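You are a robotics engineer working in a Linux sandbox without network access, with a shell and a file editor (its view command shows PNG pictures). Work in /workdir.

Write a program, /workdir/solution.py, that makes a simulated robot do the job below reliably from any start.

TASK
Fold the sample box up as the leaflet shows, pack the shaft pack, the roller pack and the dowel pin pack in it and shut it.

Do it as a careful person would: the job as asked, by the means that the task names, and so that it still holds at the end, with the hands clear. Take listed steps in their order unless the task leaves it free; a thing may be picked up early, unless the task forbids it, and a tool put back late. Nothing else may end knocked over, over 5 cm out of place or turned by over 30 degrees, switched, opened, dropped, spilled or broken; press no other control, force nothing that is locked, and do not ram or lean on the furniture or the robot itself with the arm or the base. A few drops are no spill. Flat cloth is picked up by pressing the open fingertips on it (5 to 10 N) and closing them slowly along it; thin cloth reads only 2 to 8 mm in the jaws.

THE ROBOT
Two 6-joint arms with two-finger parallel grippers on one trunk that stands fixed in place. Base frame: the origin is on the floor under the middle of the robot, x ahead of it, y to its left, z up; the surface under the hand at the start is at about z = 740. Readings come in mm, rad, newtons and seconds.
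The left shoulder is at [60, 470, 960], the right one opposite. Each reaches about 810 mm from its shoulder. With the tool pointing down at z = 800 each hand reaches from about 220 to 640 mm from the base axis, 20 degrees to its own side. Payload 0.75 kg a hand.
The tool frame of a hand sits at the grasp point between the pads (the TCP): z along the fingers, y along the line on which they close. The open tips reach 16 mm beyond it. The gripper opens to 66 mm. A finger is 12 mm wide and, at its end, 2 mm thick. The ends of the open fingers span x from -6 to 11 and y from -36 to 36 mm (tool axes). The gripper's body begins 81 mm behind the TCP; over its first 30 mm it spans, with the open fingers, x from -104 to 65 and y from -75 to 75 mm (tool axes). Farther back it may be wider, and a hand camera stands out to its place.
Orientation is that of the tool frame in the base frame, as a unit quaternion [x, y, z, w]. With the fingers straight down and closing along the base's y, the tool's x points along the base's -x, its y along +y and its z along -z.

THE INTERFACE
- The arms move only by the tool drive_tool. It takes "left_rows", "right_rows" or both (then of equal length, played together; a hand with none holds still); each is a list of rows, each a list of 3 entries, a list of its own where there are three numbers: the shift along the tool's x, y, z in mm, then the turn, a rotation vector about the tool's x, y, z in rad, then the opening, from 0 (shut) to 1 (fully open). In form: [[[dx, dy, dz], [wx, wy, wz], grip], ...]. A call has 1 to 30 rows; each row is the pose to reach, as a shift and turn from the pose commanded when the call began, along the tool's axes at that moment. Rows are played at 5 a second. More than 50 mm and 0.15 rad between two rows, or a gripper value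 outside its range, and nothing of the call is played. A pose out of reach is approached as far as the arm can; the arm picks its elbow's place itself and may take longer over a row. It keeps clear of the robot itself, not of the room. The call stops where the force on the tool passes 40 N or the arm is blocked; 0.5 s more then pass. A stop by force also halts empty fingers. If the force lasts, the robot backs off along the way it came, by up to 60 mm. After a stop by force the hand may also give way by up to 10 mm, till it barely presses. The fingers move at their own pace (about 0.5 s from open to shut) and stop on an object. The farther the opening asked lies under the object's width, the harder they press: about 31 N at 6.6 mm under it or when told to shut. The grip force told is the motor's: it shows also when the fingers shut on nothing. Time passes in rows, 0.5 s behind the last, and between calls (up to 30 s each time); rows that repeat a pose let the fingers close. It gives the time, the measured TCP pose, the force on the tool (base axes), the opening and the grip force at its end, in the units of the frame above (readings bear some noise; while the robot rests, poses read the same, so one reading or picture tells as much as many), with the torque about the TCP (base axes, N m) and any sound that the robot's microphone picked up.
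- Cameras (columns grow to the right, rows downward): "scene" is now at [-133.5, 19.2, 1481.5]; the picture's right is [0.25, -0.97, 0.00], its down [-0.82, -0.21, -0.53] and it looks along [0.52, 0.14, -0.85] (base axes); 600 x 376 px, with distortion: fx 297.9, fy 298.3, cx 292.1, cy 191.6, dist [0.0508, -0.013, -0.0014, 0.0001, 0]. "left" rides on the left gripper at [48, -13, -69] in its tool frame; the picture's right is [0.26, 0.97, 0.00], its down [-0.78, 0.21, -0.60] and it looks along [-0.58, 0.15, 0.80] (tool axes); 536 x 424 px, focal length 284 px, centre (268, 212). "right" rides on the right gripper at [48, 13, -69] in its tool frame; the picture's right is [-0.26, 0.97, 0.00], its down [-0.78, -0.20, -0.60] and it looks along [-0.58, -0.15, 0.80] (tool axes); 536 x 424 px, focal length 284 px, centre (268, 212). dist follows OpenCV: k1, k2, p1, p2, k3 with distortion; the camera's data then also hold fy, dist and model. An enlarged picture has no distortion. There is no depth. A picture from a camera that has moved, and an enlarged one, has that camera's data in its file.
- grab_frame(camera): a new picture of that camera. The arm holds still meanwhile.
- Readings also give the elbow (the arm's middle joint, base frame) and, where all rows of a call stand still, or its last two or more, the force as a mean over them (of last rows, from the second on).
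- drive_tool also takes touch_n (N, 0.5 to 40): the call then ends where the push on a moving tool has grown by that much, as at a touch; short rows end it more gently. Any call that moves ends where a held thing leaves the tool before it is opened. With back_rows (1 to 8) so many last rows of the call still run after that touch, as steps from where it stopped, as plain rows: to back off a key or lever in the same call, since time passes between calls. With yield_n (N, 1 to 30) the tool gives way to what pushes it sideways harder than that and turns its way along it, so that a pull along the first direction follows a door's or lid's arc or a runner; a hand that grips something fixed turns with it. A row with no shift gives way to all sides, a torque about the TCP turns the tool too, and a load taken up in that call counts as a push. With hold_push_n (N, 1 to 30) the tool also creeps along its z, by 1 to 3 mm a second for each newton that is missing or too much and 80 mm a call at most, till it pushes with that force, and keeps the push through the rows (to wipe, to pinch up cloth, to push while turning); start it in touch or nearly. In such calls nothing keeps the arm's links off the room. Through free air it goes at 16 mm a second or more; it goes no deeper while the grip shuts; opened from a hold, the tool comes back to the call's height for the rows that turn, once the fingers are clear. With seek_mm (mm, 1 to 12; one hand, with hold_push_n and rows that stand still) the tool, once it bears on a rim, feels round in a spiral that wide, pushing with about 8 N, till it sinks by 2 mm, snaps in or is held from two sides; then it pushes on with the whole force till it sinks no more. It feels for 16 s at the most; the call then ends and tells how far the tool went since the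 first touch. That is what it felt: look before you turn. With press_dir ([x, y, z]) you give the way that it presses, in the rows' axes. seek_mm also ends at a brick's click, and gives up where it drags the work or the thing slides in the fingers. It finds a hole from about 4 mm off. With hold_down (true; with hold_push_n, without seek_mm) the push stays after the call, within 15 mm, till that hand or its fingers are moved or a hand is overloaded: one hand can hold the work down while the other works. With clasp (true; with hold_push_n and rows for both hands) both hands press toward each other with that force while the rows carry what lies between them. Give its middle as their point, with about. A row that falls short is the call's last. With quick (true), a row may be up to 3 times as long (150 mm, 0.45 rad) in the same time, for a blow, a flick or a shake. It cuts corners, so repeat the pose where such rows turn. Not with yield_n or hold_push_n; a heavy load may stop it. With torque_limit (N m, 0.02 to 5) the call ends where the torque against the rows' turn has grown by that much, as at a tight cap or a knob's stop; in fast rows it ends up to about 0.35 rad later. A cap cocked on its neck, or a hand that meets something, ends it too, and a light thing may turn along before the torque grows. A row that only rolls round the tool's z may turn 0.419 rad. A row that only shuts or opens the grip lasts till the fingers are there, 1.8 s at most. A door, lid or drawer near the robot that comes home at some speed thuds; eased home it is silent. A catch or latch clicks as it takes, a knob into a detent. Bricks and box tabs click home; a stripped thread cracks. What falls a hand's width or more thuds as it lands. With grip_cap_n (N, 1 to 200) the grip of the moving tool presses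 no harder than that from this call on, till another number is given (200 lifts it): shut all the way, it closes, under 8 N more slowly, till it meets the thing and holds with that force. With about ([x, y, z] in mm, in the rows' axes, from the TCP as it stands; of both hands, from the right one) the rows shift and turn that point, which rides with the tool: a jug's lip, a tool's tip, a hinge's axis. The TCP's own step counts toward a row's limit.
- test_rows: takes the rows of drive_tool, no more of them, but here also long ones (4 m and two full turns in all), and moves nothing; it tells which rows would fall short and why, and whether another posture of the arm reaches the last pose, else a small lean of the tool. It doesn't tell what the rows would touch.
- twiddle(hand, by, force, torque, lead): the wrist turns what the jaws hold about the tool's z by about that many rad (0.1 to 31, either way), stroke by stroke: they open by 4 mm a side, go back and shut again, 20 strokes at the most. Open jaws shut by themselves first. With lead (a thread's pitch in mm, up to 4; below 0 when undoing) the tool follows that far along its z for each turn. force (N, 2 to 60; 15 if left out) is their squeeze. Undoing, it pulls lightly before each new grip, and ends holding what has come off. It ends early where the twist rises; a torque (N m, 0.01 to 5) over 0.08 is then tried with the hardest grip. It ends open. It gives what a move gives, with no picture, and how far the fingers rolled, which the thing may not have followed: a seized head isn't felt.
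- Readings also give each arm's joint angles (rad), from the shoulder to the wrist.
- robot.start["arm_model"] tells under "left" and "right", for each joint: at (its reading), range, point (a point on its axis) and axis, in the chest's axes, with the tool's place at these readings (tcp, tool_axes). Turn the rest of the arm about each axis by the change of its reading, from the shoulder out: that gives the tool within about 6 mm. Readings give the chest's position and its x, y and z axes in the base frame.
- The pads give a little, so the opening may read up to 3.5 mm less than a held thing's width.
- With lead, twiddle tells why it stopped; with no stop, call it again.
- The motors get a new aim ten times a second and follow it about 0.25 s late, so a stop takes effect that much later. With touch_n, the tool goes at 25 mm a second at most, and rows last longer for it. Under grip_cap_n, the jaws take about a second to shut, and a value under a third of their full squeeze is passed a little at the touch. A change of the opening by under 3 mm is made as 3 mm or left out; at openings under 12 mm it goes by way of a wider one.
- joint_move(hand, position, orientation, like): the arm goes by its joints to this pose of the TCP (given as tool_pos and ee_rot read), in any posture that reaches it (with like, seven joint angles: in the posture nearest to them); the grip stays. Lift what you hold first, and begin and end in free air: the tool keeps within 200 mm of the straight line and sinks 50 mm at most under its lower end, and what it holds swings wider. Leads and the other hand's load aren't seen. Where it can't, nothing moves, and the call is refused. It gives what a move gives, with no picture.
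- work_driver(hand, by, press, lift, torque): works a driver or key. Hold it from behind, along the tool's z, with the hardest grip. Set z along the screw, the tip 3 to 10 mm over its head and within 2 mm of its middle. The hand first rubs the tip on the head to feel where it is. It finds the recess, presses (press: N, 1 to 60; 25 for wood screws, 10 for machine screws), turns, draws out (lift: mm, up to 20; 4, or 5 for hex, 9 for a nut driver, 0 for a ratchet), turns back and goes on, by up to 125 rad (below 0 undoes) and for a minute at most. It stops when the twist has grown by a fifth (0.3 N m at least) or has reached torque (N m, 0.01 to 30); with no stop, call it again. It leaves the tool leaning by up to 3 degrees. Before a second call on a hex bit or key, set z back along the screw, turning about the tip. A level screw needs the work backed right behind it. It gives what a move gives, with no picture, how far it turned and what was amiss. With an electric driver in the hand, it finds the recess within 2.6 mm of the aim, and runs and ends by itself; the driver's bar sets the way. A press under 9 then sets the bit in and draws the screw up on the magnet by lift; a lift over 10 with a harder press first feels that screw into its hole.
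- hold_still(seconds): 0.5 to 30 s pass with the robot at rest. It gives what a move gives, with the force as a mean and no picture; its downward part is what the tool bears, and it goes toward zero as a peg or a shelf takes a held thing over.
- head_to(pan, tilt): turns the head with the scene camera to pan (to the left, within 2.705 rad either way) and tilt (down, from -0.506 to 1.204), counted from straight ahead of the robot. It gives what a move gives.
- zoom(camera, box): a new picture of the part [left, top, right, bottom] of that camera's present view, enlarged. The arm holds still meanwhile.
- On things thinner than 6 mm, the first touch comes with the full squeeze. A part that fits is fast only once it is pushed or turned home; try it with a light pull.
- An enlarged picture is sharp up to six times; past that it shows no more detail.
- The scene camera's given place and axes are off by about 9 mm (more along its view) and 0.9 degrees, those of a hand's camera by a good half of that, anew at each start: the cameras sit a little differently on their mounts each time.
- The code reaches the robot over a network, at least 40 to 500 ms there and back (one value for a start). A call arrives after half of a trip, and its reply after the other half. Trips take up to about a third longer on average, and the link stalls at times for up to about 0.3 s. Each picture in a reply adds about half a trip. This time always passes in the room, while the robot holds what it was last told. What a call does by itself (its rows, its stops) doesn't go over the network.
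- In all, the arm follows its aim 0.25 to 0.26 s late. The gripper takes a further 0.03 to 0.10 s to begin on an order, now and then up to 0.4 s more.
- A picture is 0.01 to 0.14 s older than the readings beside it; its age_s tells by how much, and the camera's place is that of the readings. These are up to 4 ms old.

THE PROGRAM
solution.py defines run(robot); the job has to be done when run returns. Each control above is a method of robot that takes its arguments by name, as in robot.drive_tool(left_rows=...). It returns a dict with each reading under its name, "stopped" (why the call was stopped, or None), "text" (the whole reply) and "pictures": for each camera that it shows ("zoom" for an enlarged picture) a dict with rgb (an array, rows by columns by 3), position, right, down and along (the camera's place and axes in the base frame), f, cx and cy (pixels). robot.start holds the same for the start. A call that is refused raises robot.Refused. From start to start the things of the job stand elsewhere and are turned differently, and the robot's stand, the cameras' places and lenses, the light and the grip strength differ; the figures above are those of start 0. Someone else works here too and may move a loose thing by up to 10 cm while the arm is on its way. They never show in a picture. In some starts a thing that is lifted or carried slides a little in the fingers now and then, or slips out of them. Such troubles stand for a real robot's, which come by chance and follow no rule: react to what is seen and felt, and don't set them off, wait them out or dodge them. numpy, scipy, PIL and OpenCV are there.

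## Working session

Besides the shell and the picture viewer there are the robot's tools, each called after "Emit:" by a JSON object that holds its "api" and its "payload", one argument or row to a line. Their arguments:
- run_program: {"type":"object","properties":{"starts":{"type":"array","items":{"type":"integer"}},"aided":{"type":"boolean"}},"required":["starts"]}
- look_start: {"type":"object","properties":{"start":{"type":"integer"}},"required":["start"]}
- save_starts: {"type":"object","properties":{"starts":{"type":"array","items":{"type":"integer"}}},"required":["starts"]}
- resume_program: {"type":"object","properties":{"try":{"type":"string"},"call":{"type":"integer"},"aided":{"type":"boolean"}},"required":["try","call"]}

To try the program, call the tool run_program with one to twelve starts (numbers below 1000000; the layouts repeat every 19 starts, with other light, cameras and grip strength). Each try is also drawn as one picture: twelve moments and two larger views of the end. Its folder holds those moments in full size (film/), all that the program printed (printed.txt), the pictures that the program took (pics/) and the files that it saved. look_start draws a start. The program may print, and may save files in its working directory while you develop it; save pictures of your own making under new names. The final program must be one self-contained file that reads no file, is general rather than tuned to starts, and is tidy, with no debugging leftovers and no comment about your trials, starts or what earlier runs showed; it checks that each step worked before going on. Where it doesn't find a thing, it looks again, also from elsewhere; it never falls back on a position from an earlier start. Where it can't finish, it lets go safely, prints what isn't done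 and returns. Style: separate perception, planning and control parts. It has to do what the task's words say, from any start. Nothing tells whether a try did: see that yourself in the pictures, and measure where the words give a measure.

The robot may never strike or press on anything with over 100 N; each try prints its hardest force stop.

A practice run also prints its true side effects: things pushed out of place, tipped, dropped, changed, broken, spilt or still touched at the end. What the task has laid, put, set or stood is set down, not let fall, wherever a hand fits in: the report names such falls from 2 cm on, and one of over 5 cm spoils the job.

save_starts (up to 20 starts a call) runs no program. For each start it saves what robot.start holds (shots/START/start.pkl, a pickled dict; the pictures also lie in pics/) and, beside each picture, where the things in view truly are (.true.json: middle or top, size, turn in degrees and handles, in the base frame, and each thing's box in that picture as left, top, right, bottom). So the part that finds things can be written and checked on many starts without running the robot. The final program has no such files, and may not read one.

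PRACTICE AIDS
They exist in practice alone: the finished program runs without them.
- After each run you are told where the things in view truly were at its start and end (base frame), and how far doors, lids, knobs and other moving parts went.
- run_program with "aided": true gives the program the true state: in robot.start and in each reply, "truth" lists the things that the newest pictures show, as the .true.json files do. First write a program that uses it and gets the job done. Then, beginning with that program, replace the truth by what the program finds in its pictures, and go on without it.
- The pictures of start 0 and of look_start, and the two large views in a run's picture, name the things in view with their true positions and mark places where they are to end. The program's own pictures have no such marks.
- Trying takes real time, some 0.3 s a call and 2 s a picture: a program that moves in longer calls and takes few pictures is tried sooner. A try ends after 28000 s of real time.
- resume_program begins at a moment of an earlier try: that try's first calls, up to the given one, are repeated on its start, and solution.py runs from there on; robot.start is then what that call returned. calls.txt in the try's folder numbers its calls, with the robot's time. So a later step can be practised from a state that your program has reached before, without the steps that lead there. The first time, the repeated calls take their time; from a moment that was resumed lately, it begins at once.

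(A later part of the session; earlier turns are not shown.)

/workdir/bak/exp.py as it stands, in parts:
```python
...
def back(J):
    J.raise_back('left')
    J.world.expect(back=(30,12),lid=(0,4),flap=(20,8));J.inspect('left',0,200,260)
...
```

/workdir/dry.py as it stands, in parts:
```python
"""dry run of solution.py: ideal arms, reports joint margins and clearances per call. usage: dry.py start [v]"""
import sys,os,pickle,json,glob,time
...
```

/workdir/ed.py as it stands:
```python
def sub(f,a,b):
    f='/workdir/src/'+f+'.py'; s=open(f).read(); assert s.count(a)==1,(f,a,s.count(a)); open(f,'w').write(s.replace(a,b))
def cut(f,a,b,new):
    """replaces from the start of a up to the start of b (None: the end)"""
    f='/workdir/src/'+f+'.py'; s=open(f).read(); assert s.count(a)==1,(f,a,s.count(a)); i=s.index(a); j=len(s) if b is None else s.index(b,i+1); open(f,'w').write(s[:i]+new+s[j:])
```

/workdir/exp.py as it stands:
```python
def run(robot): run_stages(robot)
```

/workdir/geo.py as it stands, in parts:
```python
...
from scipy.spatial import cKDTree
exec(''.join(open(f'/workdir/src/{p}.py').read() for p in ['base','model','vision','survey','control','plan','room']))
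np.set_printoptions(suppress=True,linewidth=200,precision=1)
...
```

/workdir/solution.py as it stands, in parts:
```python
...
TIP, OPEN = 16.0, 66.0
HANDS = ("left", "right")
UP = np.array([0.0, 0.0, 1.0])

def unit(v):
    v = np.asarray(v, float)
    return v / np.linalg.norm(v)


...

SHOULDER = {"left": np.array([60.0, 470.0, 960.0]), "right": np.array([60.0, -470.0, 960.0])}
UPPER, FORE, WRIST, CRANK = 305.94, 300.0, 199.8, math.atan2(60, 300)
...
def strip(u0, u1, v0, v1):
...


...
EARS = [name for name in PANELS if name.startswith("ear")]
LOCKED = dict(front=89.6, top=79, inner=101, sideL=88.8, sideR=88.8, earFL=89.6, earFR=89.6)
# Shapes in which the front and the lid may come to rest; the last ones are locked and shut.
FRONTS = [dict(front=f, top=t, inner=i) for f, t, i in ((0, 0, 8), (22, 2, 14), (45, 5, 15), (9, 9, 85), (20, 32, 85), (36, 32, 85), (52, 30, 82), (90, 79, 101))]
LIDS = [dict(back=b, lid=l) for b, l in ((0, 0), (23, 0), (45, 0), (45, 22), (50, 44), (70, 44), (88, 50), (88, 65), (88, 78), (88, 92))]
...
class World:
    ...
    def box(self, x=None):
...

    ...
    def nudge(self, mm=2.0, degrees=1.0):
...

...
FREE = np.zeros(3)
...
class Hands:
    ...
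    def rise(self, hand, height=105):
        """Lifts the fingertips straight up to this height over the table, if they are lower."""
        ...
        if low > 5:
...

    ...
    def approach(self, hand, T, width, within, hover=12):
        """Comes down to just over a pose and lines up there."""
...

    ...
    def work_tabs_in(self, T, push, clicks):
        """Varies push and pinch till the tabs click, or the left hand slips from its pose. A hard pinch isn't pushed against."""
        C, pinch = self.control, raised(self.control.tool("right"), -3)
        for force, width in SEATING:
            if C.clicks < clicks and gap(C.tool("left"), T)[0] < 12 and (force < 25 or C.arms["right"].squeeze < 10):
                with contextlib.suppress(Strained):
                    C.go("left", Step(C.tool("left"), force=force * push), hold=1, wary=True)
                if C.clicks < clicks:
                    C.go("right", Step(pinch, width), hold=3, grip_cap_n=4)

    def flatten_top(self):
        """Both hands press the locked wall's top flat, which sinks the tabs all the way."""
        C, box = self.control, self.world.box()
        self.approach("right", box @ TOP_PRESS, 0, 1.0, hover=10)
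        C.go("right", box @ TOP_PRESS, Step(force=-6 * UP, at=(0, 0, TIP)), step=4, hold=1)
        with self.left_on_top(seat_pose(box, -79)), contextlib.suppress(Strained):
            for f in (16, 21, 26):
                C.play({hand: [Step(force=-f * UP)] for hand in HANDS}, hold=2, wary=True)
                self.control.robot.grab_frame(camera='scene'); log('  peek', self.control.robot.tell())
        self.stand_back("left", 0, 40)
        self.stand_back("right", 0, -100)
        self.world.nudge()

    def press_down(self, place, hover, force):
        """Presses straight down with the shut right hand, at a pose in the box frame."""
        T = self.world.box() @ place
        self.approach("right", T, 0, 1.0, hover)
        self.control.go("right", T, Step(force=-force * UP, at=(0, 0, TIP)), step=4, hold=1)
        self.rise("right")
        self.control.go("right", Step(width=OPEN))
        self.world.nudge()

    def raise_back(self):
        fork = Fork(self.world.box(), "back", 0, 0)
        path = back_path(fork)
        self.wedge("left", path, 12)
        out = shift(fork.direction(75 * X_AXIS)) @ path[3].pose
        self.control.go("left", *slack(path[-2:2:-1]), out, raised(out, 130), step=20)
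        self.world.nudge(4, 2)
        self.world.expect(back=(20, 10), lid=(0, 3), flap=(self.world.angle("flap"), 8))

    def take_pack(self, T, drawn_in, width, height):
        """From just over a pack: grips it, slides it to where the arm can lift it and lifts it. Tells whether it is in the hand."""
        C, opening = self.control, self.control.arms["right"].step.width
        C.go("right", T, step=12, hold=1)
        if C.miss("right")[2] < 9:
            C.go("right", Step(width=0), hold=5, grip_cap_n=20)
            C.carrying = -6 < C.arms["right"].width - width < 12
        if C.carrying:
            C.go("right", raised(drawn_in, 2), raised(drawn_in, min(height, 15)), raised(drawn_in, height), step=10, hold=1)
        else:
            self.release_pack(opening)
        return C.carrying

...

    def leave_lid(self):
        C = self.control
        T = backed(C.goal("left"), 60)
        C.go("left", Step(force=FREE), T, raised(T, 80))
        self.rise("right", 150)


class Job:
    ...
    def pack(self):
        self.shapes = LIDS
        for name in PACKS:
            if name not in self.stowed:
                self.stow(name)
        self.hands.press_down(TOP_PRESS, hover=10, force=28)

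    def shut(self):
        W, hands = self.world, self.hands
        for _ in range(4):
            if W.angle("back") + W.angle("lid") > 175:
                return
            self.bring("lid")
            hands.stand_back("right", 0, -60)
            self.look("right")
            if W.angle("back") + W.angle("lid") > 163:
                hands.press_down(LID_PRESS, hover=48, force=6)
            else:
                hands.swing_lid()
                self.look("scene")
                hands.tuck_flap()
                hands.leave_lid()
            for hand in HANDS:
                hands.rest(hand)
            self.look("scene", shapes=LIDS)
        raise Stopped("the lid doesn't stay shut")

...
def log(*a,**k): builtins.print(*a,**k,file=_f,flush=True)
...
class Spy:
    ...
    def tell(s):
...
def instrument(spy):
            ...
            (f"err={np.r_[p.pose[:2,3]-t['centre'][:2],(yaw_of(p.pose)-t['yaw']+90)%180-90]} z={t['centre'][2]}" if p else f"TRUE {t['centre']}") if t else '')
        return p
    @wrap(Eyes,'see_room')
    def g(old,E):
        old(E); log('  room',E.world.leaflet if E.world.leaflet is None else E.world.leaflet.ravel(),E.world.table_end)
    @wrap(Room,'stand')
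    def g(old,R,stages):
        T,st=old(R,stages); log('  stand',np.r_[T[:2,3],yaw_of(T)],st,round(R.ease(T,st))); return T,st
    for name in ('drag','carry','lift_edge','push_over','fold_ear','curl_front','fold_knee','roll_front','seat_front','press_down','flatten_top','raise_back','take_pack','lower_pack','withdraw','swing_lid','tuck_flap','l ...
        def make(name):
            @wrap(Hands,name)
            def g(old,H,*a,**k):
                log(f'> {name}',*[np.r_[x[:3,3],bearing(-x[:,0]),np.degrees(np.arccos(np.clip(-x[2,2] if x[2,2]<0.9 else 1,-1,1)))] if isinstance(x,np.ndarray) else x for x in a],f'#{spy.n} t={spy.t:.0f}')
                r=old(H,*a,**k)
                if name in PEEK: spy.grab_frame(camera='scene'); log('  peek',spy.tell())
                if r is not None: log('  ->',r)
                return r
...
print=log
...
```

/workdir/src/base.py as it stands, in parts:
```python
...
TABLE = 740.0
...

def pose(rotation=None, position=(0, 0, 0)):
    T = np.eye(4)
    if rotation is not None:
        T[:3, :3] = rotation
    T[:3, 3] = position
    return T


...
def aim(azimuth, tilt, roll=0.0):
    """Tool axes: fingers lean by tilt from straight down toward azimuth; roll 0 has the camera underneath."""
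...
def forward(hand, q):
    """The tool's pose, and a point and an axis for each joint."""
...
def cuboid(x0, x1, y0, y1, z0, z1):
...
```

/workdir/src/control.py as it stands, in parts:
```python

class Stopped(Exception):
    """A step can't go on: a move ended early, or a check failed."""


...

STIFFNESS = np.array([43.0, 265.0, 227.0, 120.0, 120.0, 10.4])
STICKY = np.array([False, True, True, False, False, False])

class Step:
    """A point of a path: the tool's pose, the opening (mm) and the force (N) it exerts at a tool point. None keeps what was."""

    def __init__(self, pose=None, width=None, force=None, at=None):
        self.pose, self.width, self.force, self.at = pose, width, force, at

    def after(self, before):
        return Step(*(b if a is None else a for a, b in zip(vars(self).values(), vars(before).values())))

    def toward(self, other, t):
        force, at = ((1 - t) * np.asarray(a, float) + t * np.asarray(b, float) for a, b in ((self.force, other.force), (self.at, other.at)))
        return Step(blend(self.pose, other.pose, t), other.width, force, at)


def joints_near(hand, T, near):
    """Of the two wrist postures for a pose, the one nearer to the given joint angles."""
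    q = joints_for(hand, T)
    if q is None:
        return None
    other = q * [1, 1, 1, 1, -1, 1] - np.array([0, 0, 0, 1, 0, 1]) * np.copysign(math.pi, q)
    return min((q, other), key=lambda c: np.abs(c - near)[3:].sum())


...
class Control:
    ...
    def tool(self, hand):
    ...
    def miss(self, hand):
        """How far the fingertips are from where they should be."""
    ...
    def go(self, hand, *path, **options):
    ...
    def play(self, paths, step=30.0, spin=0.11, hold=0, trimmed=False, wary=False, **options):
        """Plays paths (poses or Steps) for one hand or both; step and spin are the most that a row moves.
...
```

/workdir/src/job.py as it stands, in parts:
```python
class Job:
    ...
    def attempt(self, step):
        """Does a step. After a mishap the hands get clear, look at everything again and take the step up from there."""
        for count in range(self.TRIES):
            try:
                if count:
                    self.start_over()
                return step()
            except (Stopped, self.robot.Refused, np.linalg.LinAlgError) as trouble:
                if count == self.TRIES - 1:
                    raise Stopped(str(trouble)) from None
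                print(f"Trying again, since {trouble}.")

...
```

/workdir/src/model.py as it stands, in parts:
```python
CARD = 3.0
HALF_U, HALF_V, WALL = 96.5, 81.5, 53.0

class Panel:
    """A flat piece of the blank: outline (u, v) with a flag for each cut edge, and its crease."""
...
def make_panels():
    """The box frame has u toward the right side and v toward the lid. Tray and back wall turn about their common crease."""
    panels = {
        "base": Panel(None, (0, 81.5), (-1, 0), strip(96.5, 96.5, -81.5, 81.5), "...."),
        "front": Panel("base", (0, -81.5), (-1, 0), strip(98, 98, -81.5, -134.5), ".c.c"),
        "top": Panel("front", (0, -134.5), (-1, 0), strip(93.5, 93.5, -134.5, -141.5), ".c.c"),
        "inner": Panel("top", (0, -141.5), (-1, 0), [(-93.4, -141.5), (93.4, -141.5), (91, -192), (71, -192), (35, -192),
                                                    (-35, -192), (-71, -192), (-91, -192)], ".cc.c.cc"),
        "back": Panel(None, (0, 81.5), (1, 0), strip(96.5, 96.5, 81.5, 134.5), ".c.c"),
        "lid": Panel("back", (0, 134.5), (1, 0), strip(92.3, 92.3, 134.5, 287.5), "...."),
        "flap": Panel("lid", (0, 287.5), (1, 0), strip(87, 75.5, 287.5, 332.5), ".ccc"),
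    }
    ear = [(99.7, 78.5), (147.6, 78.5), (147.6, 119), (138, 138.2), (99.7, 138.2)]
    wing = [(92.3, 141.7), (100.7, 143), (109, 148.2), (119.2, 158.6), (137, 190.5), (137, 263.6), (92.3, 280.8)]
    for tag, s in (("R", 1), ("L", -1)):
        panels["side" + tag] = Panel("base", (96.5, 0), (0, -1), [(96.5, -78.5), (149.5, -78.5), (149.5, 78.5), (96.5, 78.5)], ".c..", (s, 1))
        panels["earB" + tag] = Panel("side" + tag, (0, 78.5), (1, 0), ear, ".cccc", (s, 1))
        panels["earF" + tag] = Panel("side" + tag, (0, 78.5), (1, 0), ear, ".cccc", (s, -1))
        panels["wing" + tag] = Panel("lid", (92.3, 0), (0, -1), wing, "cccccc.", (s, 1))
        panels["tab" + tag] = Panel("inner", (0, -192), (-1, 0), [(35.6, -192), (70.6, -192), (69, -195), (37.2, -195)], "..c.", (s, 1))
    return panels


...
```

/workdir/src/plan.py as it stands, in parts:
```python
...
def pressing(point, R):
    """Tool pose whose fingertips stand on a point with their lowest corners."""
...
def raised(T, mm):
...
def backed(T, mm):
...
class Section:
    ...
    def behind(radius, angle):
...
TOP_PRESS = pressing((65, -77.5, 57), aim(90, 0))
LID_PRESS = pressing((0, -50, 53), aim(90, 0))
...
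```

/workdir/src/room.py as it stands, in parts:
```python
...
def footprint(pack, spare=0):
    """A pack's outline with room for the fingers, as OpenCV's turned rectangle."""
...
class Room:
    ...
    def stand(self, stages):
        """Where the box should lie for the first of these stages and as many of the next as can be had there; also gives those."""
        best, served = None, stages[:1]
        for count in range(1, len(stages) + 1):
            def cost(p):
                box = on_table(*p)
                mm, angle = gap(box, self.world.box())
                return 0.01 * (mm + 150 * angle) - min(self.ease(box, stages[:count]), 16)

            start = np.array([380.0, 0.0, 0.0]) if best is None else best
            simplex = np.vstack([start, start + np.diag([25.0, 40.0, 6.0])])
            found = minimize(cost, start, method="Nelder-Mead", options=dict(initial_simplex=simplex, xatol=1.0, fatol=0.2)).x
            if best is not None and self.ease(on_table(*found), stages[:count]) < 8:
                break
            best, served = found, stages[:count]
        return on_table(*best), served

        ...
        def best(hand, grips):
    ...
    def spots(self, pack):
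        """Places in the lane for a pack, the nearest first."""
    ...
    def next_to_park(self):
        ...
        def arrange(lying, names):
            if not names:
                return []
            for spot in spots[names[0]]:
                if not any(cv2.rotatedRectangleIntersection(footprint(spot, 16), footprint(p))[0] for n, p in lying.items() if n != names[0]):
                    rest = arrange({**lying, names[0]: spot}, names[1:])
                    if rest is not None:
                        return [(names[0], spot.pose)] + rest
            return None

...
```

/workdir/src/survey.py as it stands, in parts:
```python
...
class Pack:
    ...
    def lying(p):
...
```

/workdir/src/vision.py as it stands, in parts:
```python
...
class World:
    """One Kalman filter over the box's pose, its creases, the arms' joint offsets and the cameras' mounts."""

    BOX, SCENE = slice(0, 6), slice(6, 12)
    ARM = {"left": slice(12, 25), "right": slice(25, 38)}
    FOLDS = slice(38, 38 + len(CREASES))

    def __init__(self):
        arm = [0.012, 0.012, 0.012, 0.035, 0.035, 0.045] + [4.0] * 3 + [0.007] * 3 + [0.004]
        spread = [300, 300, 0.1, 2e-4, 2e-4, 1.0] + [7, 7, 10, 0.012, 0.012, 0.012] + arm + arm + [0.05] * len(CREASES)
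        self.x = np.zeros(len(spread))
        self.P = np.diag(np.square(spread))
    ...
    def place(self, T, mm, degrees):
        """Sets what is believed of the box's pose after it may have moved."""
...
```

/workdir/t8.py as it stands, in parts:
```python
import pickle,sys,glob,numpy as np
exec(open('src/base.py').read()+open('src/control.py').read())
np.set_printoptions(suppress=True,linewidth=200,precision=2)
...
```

```bash
cd /workdir && cat > /tmp/e2.py <<'EOF'
from ed import *
sub('hands','''            for f in (16, 21, 26):
                C.play({hand: [Step(force=-f * UP)] for hand in HANDS}, hold=2, wary=True)
                self.control.robot.grab_frame(camera='scene'); log('  peek', self.control.robot.tell())
''','''            C.play({hand: [Step(force=-21 * UP)] * 6 + [Step(force=FREE)] for hand in HANDS}, wary=True)
''')
cut('hands','    def press_down(self','    def raise_back','')
sub('hands','''    def leave_lid(self):''','''    def press_lid(self):
        """Presses a lid that is almost shut home."""
        T = self.world.box() @ LID_PRESS
        self.approach("right", T, 0, 1.0, hover=48)
        self.control.go("right", T, Step(force=-6 * UP, at=(0, 0, TIP)), step=4, hold=1)
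        self.rise("right")
        self.control.go("right", Step(width=OPEN))
        self.world.nudge()

    def leave_lid(self):''')
sub('job','hands.press_down(LID_PRESS, hover=48, force=6)','hands.press_lid()')
sub('job','''        self.hands.press_down(TOP_PRESS, hover=10, force=28)
''','')
sub('dev',"'press_down',","'press_lid',")
sub('hands','''        C.go("right", T, step=12, hold=1)
        if C.miss("right")[2] < 9:
''','''        with contextlib.suppress(Strained):
            C.go("right", T, step=6, hold=1, wary=True)
        if C.tool("right")[2, 3] < T[2, 3] + 9:
''')
sub('model','LOCKED = dict(front=89.6, top=79, inner=101,','LOCKED = dict(front=89.6, top=85, inner=95,')
sub('model','(90, 79, 101))]','(90, 85, 95))]')
# shared classes go to the basics
s=open('src/control.py').read()
i=s.index('class Stopped'); j=s.index('STIFFNESS ='); k=s.index('class Step'); l=s.index('def joints_near')
exc,step=s[i:j],s[k:l]
open('src/control.py','w').write(s[:i]+s[j:k]+s[l:])
sub('base','def unit(v):',exc+'def unit(v):')
p=open('src/plan.py').read(); open('src/plan.py','w').write('\n\n'+step+p.lstrip('\n'))
EOF
PYTHONPATH=. python3 /tmp/e2.py
cat > final <<'EOF'
#!/usr/bin/env python3
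"""builds the final solution.py"""
import os,ast,re,subprocess
os.chdir('/workdir')
DOC='''"""Folds the sample box up as its leaflet shows, packs the three packs in it and shuts it.

Basics:      poses, the arms' kinematics and the shape of the blank.
Perception:  fits the box and the packs to the pictures and learns the arms' and cameras' errors on the way.
Planning:    the hands' paths for each fold, and where the box and the packs have to lie for them.
Control:     drives the arms along those paths, does the steps in their order and checks each one.

Lengths are in mm, forces in N, joint angles in rad and other angles in degrees.
"""
'''
def src(p): return open(f'src/{p}.py').read().strip('\n')+'\n'
def part(t): return '\n\n# '+'='*118+f'\n# {t}\n# '+'='*118+'\n'
def sec(t,p): return f'\n\n# ---- {t} ----\n\n'+p
base=src('base'); i=base.index('TABLE =');j=base.index('SHOULDER =')
out=DOC+base[:i].rstrip('\n')+'\n'
for title,secs in (('BASICS',[('Poses',base[i:j].rstrip('\n')+'\n'),('The arms and hands',base[j:]),('The blank',src('model'))]),
                   ('PERCEPTION',[('Following the box',src('vision')),('Finding things on the table',src('survey')),('Taking pictures',src('eyes'))]),
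                   ('PLANNING',[('Paths of the hands',src('plan')),('Places for the hands, the box and the packs',src('room'))]),
                   ('CONTROL',[('Driving the arms',src('control')),('Skills',src('hands')),('The job',src('job')+'\n\n'+src('main'))])):
    out+=part(title)+''.join(sec(*s) for s in secs)[1:]
open('solution.py','w').write(out); tree=ast.parse(out)
words=re.findall(r'[A-Za-z_]\w*',out)
from collections import Counter
c=Counter(words)
names={n.name for n in ast.walk(tree) if isinstance(n,(ast.FunctionDef,ast.ClassDef))}|{n.id for n in ast.walk(tree) if isinstance(n,ast.Name)}|{n.attr for n in ast.walk(tree) if isinstance(n,ast.Attribute) and isinstance(n.ctx,ast.Store)}
import builtins
print('used once:',[n for n in names if c[n]==1 and not hasattr(builtins,n)])
for f in ast.walk(tree):
    if isinstance(f,ast.FunctionDef):
        st={n.id for n in ast.walk(f) if isinstance(n,ast.Name) and isinstance(n.ctx,ast.Store)}|{a.arg for a in f.args.args}
        ld={n.id for n in ast.walk(f) if isinstance(n,ast.Name) and isinstance(n.ctx,ast.Load)}
        if st-ld-{'_','self'}: print('unused in',f.name,st-ld-{'_','self'})
exec(compile(out,'solution.py','exec'),{})
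print(len(out.splitlines()),'lines, longest',max(map(len,out.splitlines()))); subprocess.run('date')
EOF
chmod +x final; ./mk exp.py && ./dr 0 3 2>&1 | tail -24 | cut -c1-200; ./final; python3 -m pyflakes --version
```

```text
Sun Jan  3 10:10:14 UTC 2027
start 0
  move sha [328, -164, -20] -> [322, -274, 0] ([0, 0, 0], 66, 0, np.True_)
  move rol [263, -23, -133] -> [448, -305, 90] ([0, 0, 0], 66, 0, np.True_)
  move dow [365, -27, 38] -> [532, -284, 0] ([0, 0, 0], 66, 15, np.True_)
  stand [416, 131, 7] ['sideR', 'sideL', 'back ears'] 15 3s
  drag [497, 177, 21] [407, 125, 5] ['left']
  stand [370, 48, 7] ['front ears'] 16 1s
  stand [412, -5, -6] ['front'] 10 0s
  stand [393, -72, -3] ['wingR', 'wingL', 'flap', 'packs', 'lid'] 16 2s
  ! tuck_flap:1958 jump right {'fing-flap': 10, 'fing-lid': 10}
  sim s 1136
start 3
  unsurveyed {'left': 0, 'right': 1}
  move dow [228, -235, -16] -> [280, -284, 0] ([-32, 0, 0], 66, 0, np.True_)
  move rol [276, -150, -6] -> [379, -277, 0] ([0, 0, 0], 66, 0, np.True_)
  move sha [461, -165, -92] -> [526, -274, 0] ([0, 0, 0], 66, 0, np.True_)
  stand [399, 155, -13] ['sideR', 'sideL', 'back ears'] 12 2s
  stand [404, 62, -5] ['front ears'] 16 1s
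  stand [411, 3, -7] ['front'] 8 0s
  stand [380, -81, -5] ['wingR', 'wingL', 'flap', 'packs', 'lid'] 16 2s
  ! tuck_flap:1958 jump right {'fing-flap': 11}
  sim s 1115
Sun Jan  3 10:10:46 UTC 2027
used once: ['BOX', 'HALF_U']
2363 lines, longest 161
python3.13: No module named pyflakes
```

```bash
cd /workdir && cat > /tmp/e3.py <<'EOF'
from ed import *
sub('vision','BOX, SCENE = slice(0, 6), slice(6, 12)','SCENE = slice(6, 12)')
sub('model','HALF_U, HALF_V, WALL = 96.5, 81.5, 53.0','HALF_V, WALL = 81.5, 53.0')
sub('job','''            except (Stopped, self.robot.Refused, np.linalg.LinAlgError) as trouble:''','''            except (Stopped, self.robot.Refused, ValueError, cv2.error) as trouble:''')
EOF
PYTHONPATH=. python3 /tmp/e3.py; python3 -c "import numpy as np; print(issubclass(np.linalg.LinAlgError,ValueError))"; ./final; awk 'length>140{print FILENAME": "length": "$0}' src/{base,model,vision,survey,eyes,control,plan,room,hands,job,main}.py
```

```text
True
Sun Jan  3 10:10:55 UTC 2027
used once: []
2363 lines, longest 161
src/model.py: 142:         panels["side" + tag] = Panel("base", (96.5, 0), (0, -1), [(96.5, -78.5), (149.5, -78.5), (149.5, 78.5), (96.5, 78.5)], ".c..", (s, 1))
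src/model.py: 161: FRONTS = [dict(front=f, top=t, inner=i) for f, t, i in ((0, 0, 8), (22, 2, 14), (45, 5, 15), (9, 9, 85), (20, 32, 85), (36, 32, 85), (52, 30, 82), (90, 85, 95))]
src/vision.py: 141:         guesses = np.vstack([best, best[rng.integers(0, 40, 900) * rng.integers(0, 41, 900) // 40] + rng.normal(size=(900, size)) @ width.T])
src/vision.py: 147:         """Takes the one of these sets of crease angles whose outline covers the card's colour best, unless the expected one does about as well."""
src/survey.py: 151:     tries = [minimize(cost, p, method="Nelder-Mead", options=dict(initial_simplex=np.vstack([p, p + np.diag([6.0, 6.0, 10.0])]), xatol=0.2, fatol=1e9))
src/eyes.py: 147:     PACK_AREAS = (cuboid(200, 640, -400, 130, TABLE, TABLE), cuboid(200, 700, -600, -130, TABLE, TABLE), cuboid(200, 700, -150, 350, TABLE, TABLE))
src/control.py: 142:             arm.command, arm.wanted, arm.driven, arm.trim = forward(hand, arm.q - strain * STICKY)[0], arm.q.copy(), arm.q.copy(), np.zeros(6)
src/plan.py: 141: LIFTS = {"sideR": (35, -90, 0), "sideL": (35, -90, 0), "inner": (0, 0, 0), "flap": (0, 0, 0), "wingR": (235, -90, 6), "wingL": (235, -90, 6)}
src/plan.py: 161:     path += [section.step(1, behind(r, a), tilt, 0) for r, a, tilt in ((188, 18, 54), (186, 34, 58), (184, 50, 62), (178, 65, 66), (160, 78, 70), (130, 85, 72))]
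src/room.py: 154:         slack, right = best("right", [pressing((u, front, CARD), aim(azimuth, tilt)) for tilt in tilts for azimuth in (90, 65, 40) for u in (0, 35, -35)])
src/room.py: 147:         """How to move a pack: the tool poses for taking it, for lifting it and for setting it down, and the opening to come down with; or None."""
src/room.py: 142:         """For a pack that can't be taken where it lies: a hand, and the ends of a stroke that pushes it toward the right arm's best place."""
src/room.py: 142:                 if not any(cv2.rotatedRectangleIntersection(footprint(spot, 16), footprint(p))[0] for n, p in lying.items() if n != names[0]):
src/hands.py: 145: SEATING = ((16, 0), (22, 0), (26, 0), (29, 0), (19, 13), (9, 0), (20, 0), (24, 0), (28, 0), (33, 0), (18, 13), (9, 0), (23, 0), (27, 0), (33, 0))
src/hands.py: 155:                     C.go(hand, Step(T, force=FREE), Step(width=None if shut else OPEN), Step(), Step(), raised(backed(T, 30), 10), step=15, grip_cap_n=200)
src/hands.py: 142:             C.go("right", *[Step(step.pose, step.width, FREE) for step in path[-1:-7:-1]], raised(path[-6].pose, 50), step=15, grip_cap_n=200)
src/job.py: 143:     SURVEY = ((0, 0, 0, 520), (-35, 15, 0, 400), (0, 25, -40, 500), (20, -15, -70, 440), (40, 20, 0, 380), (0, 10, 40, 520), (-8, 22, 85, 420))
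src/job.py: 153:              "earFL": (-60, -90, 10), "inner": (0, -120, 10), "front": (0, -100, 10), "flap": (0, 230, 0), "wingR": (70, 150, 0), "wingL": (-70, 150, 0)}
```

```bash
cd /workdir && cat > /tmp/e4.py <<'EOF'
from ed import *
sub('model','''Panel("base", (96.5, 0), (0, -1), [(96.5, -78.5), (149.5, -78.5), (149.5, 78.5), (96.5, 78.5)], ".c..", (s, 1))''','''Panel("base", (96.5, 0), (0, -1), side, ".c..", (s, 1))''')
sub('model','''    ear = [(99.7''','''    side = [(96.5, -78.5), (149.5, -78.5), (149.5, 78.5), (96.5, 78.5)]
    ear = [(99.7''')
sub('model','''inner=i) for f, t, i in''','''inner=i)
          for f, t, i in''')
sub('vision','''        guesses = np.vstack([best, best[rng.integers(0, 40, 900) * rng.integers(0, 41, 900) // 40] + rng.normal''','''        parents = best[rng.integers(0, 40, 900) * rng.integers(0, 41, 900) // 40]
        guesses = np.vstack([best, parents + rng.normal''')
sub('vision',"Takes the one of these sets of crease angles whose outline covers the card's colour best, unless the expected one does about as well.","Takes the set of crease angles whose outline covers the card's colour best, unless the expected one does about as well.")
sub('survey','''    tries = [minimize(cost, p, method="Nelder-Mead", options=dict(initial_simplex=np.vstack([p, p + np.diag([6.0, 6.0, 10.0])]), xatol=0.2, fatol=1e9))
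             for p in (np.add(start, (0, 0, a)) for a in (0, -25, 25))]
''','''    tries = [downhill(cost, np.add(start, (0, 0, a)), (6, 6, 10), xatol=0.2, fatol=1e9) for a in (0, -25, 25)]
''')
sub('room','''            simplex = np.vstack([start, start + np.diag([25.0, 40.0, 6.0])])
            found = minimize(cost, start, method="Nelder-Mead", options=dict(initial_simplex=simplex, xatol=1.0, fatol=0.2)).x
''','''            found = downhill(cost, start, (25, 40, 6), xatol=1.0, fatol=0.2).x
''')
sub('base','''def pose(rotation=None''','''def downhill(cost, start, steps, **tolerances):
    """Searches for the least cost, beginning with steps of these sizes."""
    simplex = np.vstack([start, start + np.diag(steps)])
    return minimize(cost, start, method="Nelder-Mead", options=dict(initial_simplex=simplex, **tolerances))


def pose(rotation=None''')
sub('eyes','''(cuboid(200, 640, -400, 130, TABLE, TABLE), cuboid(200, 700, -600, -130, TABLE, TABLE), cuboid(200, 700, -150, 350, TABLE, TABLE))''','''[cuboid(*area, TABLE, TABLE) for area in ((200, 640, -400, 130), (200, 700, -600, -130), (200, 700, -150, 350))]''')
sub('control','''            arm.command, arm.wanted, arm.driven, arm.trim = forward(hand, arm.q - strain * STICKY)[0], arm.q.copy(), arm.q.copy(), np.zeros(6)
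''','''            arm.command = forward(hand, arm.q - strain * STICKY)[0]
            arm.wanted, arm.driven, arm.trim = arm.q.copy(), arm.q.copy(), np.zeros(6)
''')
sub('plan','''"flap": (0, 0, 0), "wingR": (235''','''"flap": (0, 0, 0),
         "wingR": (235''')
sub('plan','''    path += [section.step(1, behind(r, a), tilt, 0) for r, a, tilt in ((188, 18, 54), (186, 34, 58), (184, 50, 62), (178, 65, 66), (160, 78, 70), (130, 85, 72))]
''','''    rising = ((188, 18, 54), (186, 34, 58), (184, 50, 62), (178, 65, 66), (160, 78, 70), (130, 85, 72))
    path += [section.step(1, behind(r, a), tilt, 0) for r, a, tilt in rising]
''')
sub('room','''        slack, right = best("right", [pressing((u, front, CARD), aim(azimuth, tilt)) for tilt in tilts for azimuth in (90, 65, 40) for u in (0, 35, -35)])
''','''        spots = itertools.product(tilts, (90, 65, 40), (0, 35, -35))
        slack, right = best("right", [pressing((u, front, CARD), aim(azimuth, tilt)) for tilt, azimuth, u in spots])
''')
sub('room',"How to move a pack: the tool poses for taking it, for lifting it and for setting it down, and the opening to come down with; or None.","How to move a pack: the tool poses for taking, lifting and setting it down, and the opening to come down with; or None.")
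sub('room',"For a pack that can't be taken where it lies: a hand, and the ends of a stroke that pushes it toward the right arm's best place.","For a pack that can't be taken where it lies: a hand, and the ends of a stroke that pushes it into the right arm's reach.")
sub('room','''                if not any(cv2.rotatedRectangleIntersection(footprint(spot, 16), footprint(p))[0] for n, p in lying.items() if n != names[0]):
''','''                if not any(cv2.rotatedRectangleIntersection(footprint(spot, 16), other)[0] for other in taken):
''')
sub('room','''            for spot in spots[names[0]]:
''','''            taken = [footprint(pack) for name, pack in lying.items() if name != names[0]]
            for spot in spots[names[0]]:
''')
sub('hands','(28, 0), (33, 0), (18, 13),','(28, 0), (33, 0),\n           (18, 13),')
sub('hands','''                    C.go(hand, Step(T, force=FREE), Step(width=None if shut else OPEN), Step(), Step(), raised(backed(T, 30), 10), step=15, grip_cap_n=200)
''','''                    loosen = [Step(T, force=FREE), Step(width=None if shut else OPEN), Step(), Step()]
                    C.go(hand, *loosen, raised(backed(T, 30), 10), step=15, grip_cap_n=200)
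''')
sub('hands','''            C.go("right", *[Step(step.pose, step.width, FREE) for step in path[-1:-7:-1]], raised(path[-6].pose, 50), step=15, grip_cap_n=200)
''','''            back = [Step(step.pose, step.width, FREE) for step in path[-1:-7:-1]]
            C.go("right", *back, raised(back[-1].pose, 50), step=15, grip_cap_n=200)
''')
sub('job','(40, 20, 0, 380), (0, 10, 40, 520),','(40, 20, 0, 380),\n              (0, 10, 40, 520),')
sub('job','"flap": (0, 230, 0), "wingR"','"flap": (0, 230, 0),\n             "wingR"')
EOF
PYTHONPATH=. python3 /tmp/e4.py; ./mk exp.py && ./dr 0 2>&1 | tail -12 | cut -c1-200; ./final
```

```text
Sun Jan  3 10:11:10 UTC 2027
start 0
  move sha [328, -164, -20] -> [322, -274, 0] ([0, 0, 0], 66, 0, np.True_)
  move rol [263, -23, -133] -> [448, -305, 90] ([0, 0, 0], 66, 0, np.True_)
  move dow [365, -27, 38] -> [532, -284, 0] ([0, 0, 0], 66, 15, np.True_)
  stand [416, 131, 7] ['sideR', 'sideL', 'back ears'] 15 3s
  drag [497, 177, 21] [407, 125, 5] ['left']
  stand [370, 48, 7] ['front ears'] 16 1s
  stand [412, -5, -6] ['front'] 10 0s
  stand [393, -72, -3] ['wingR', 'wingL', 'flap', 'packs', 'lid'] 16 2s
  ! tuck_flap:1973 jump right {'fing-flap': 10, 'fing-lid': 10}
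  sim s 1136
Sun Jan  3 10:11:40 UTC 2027
used once: []
2380 lines, longest 140
```

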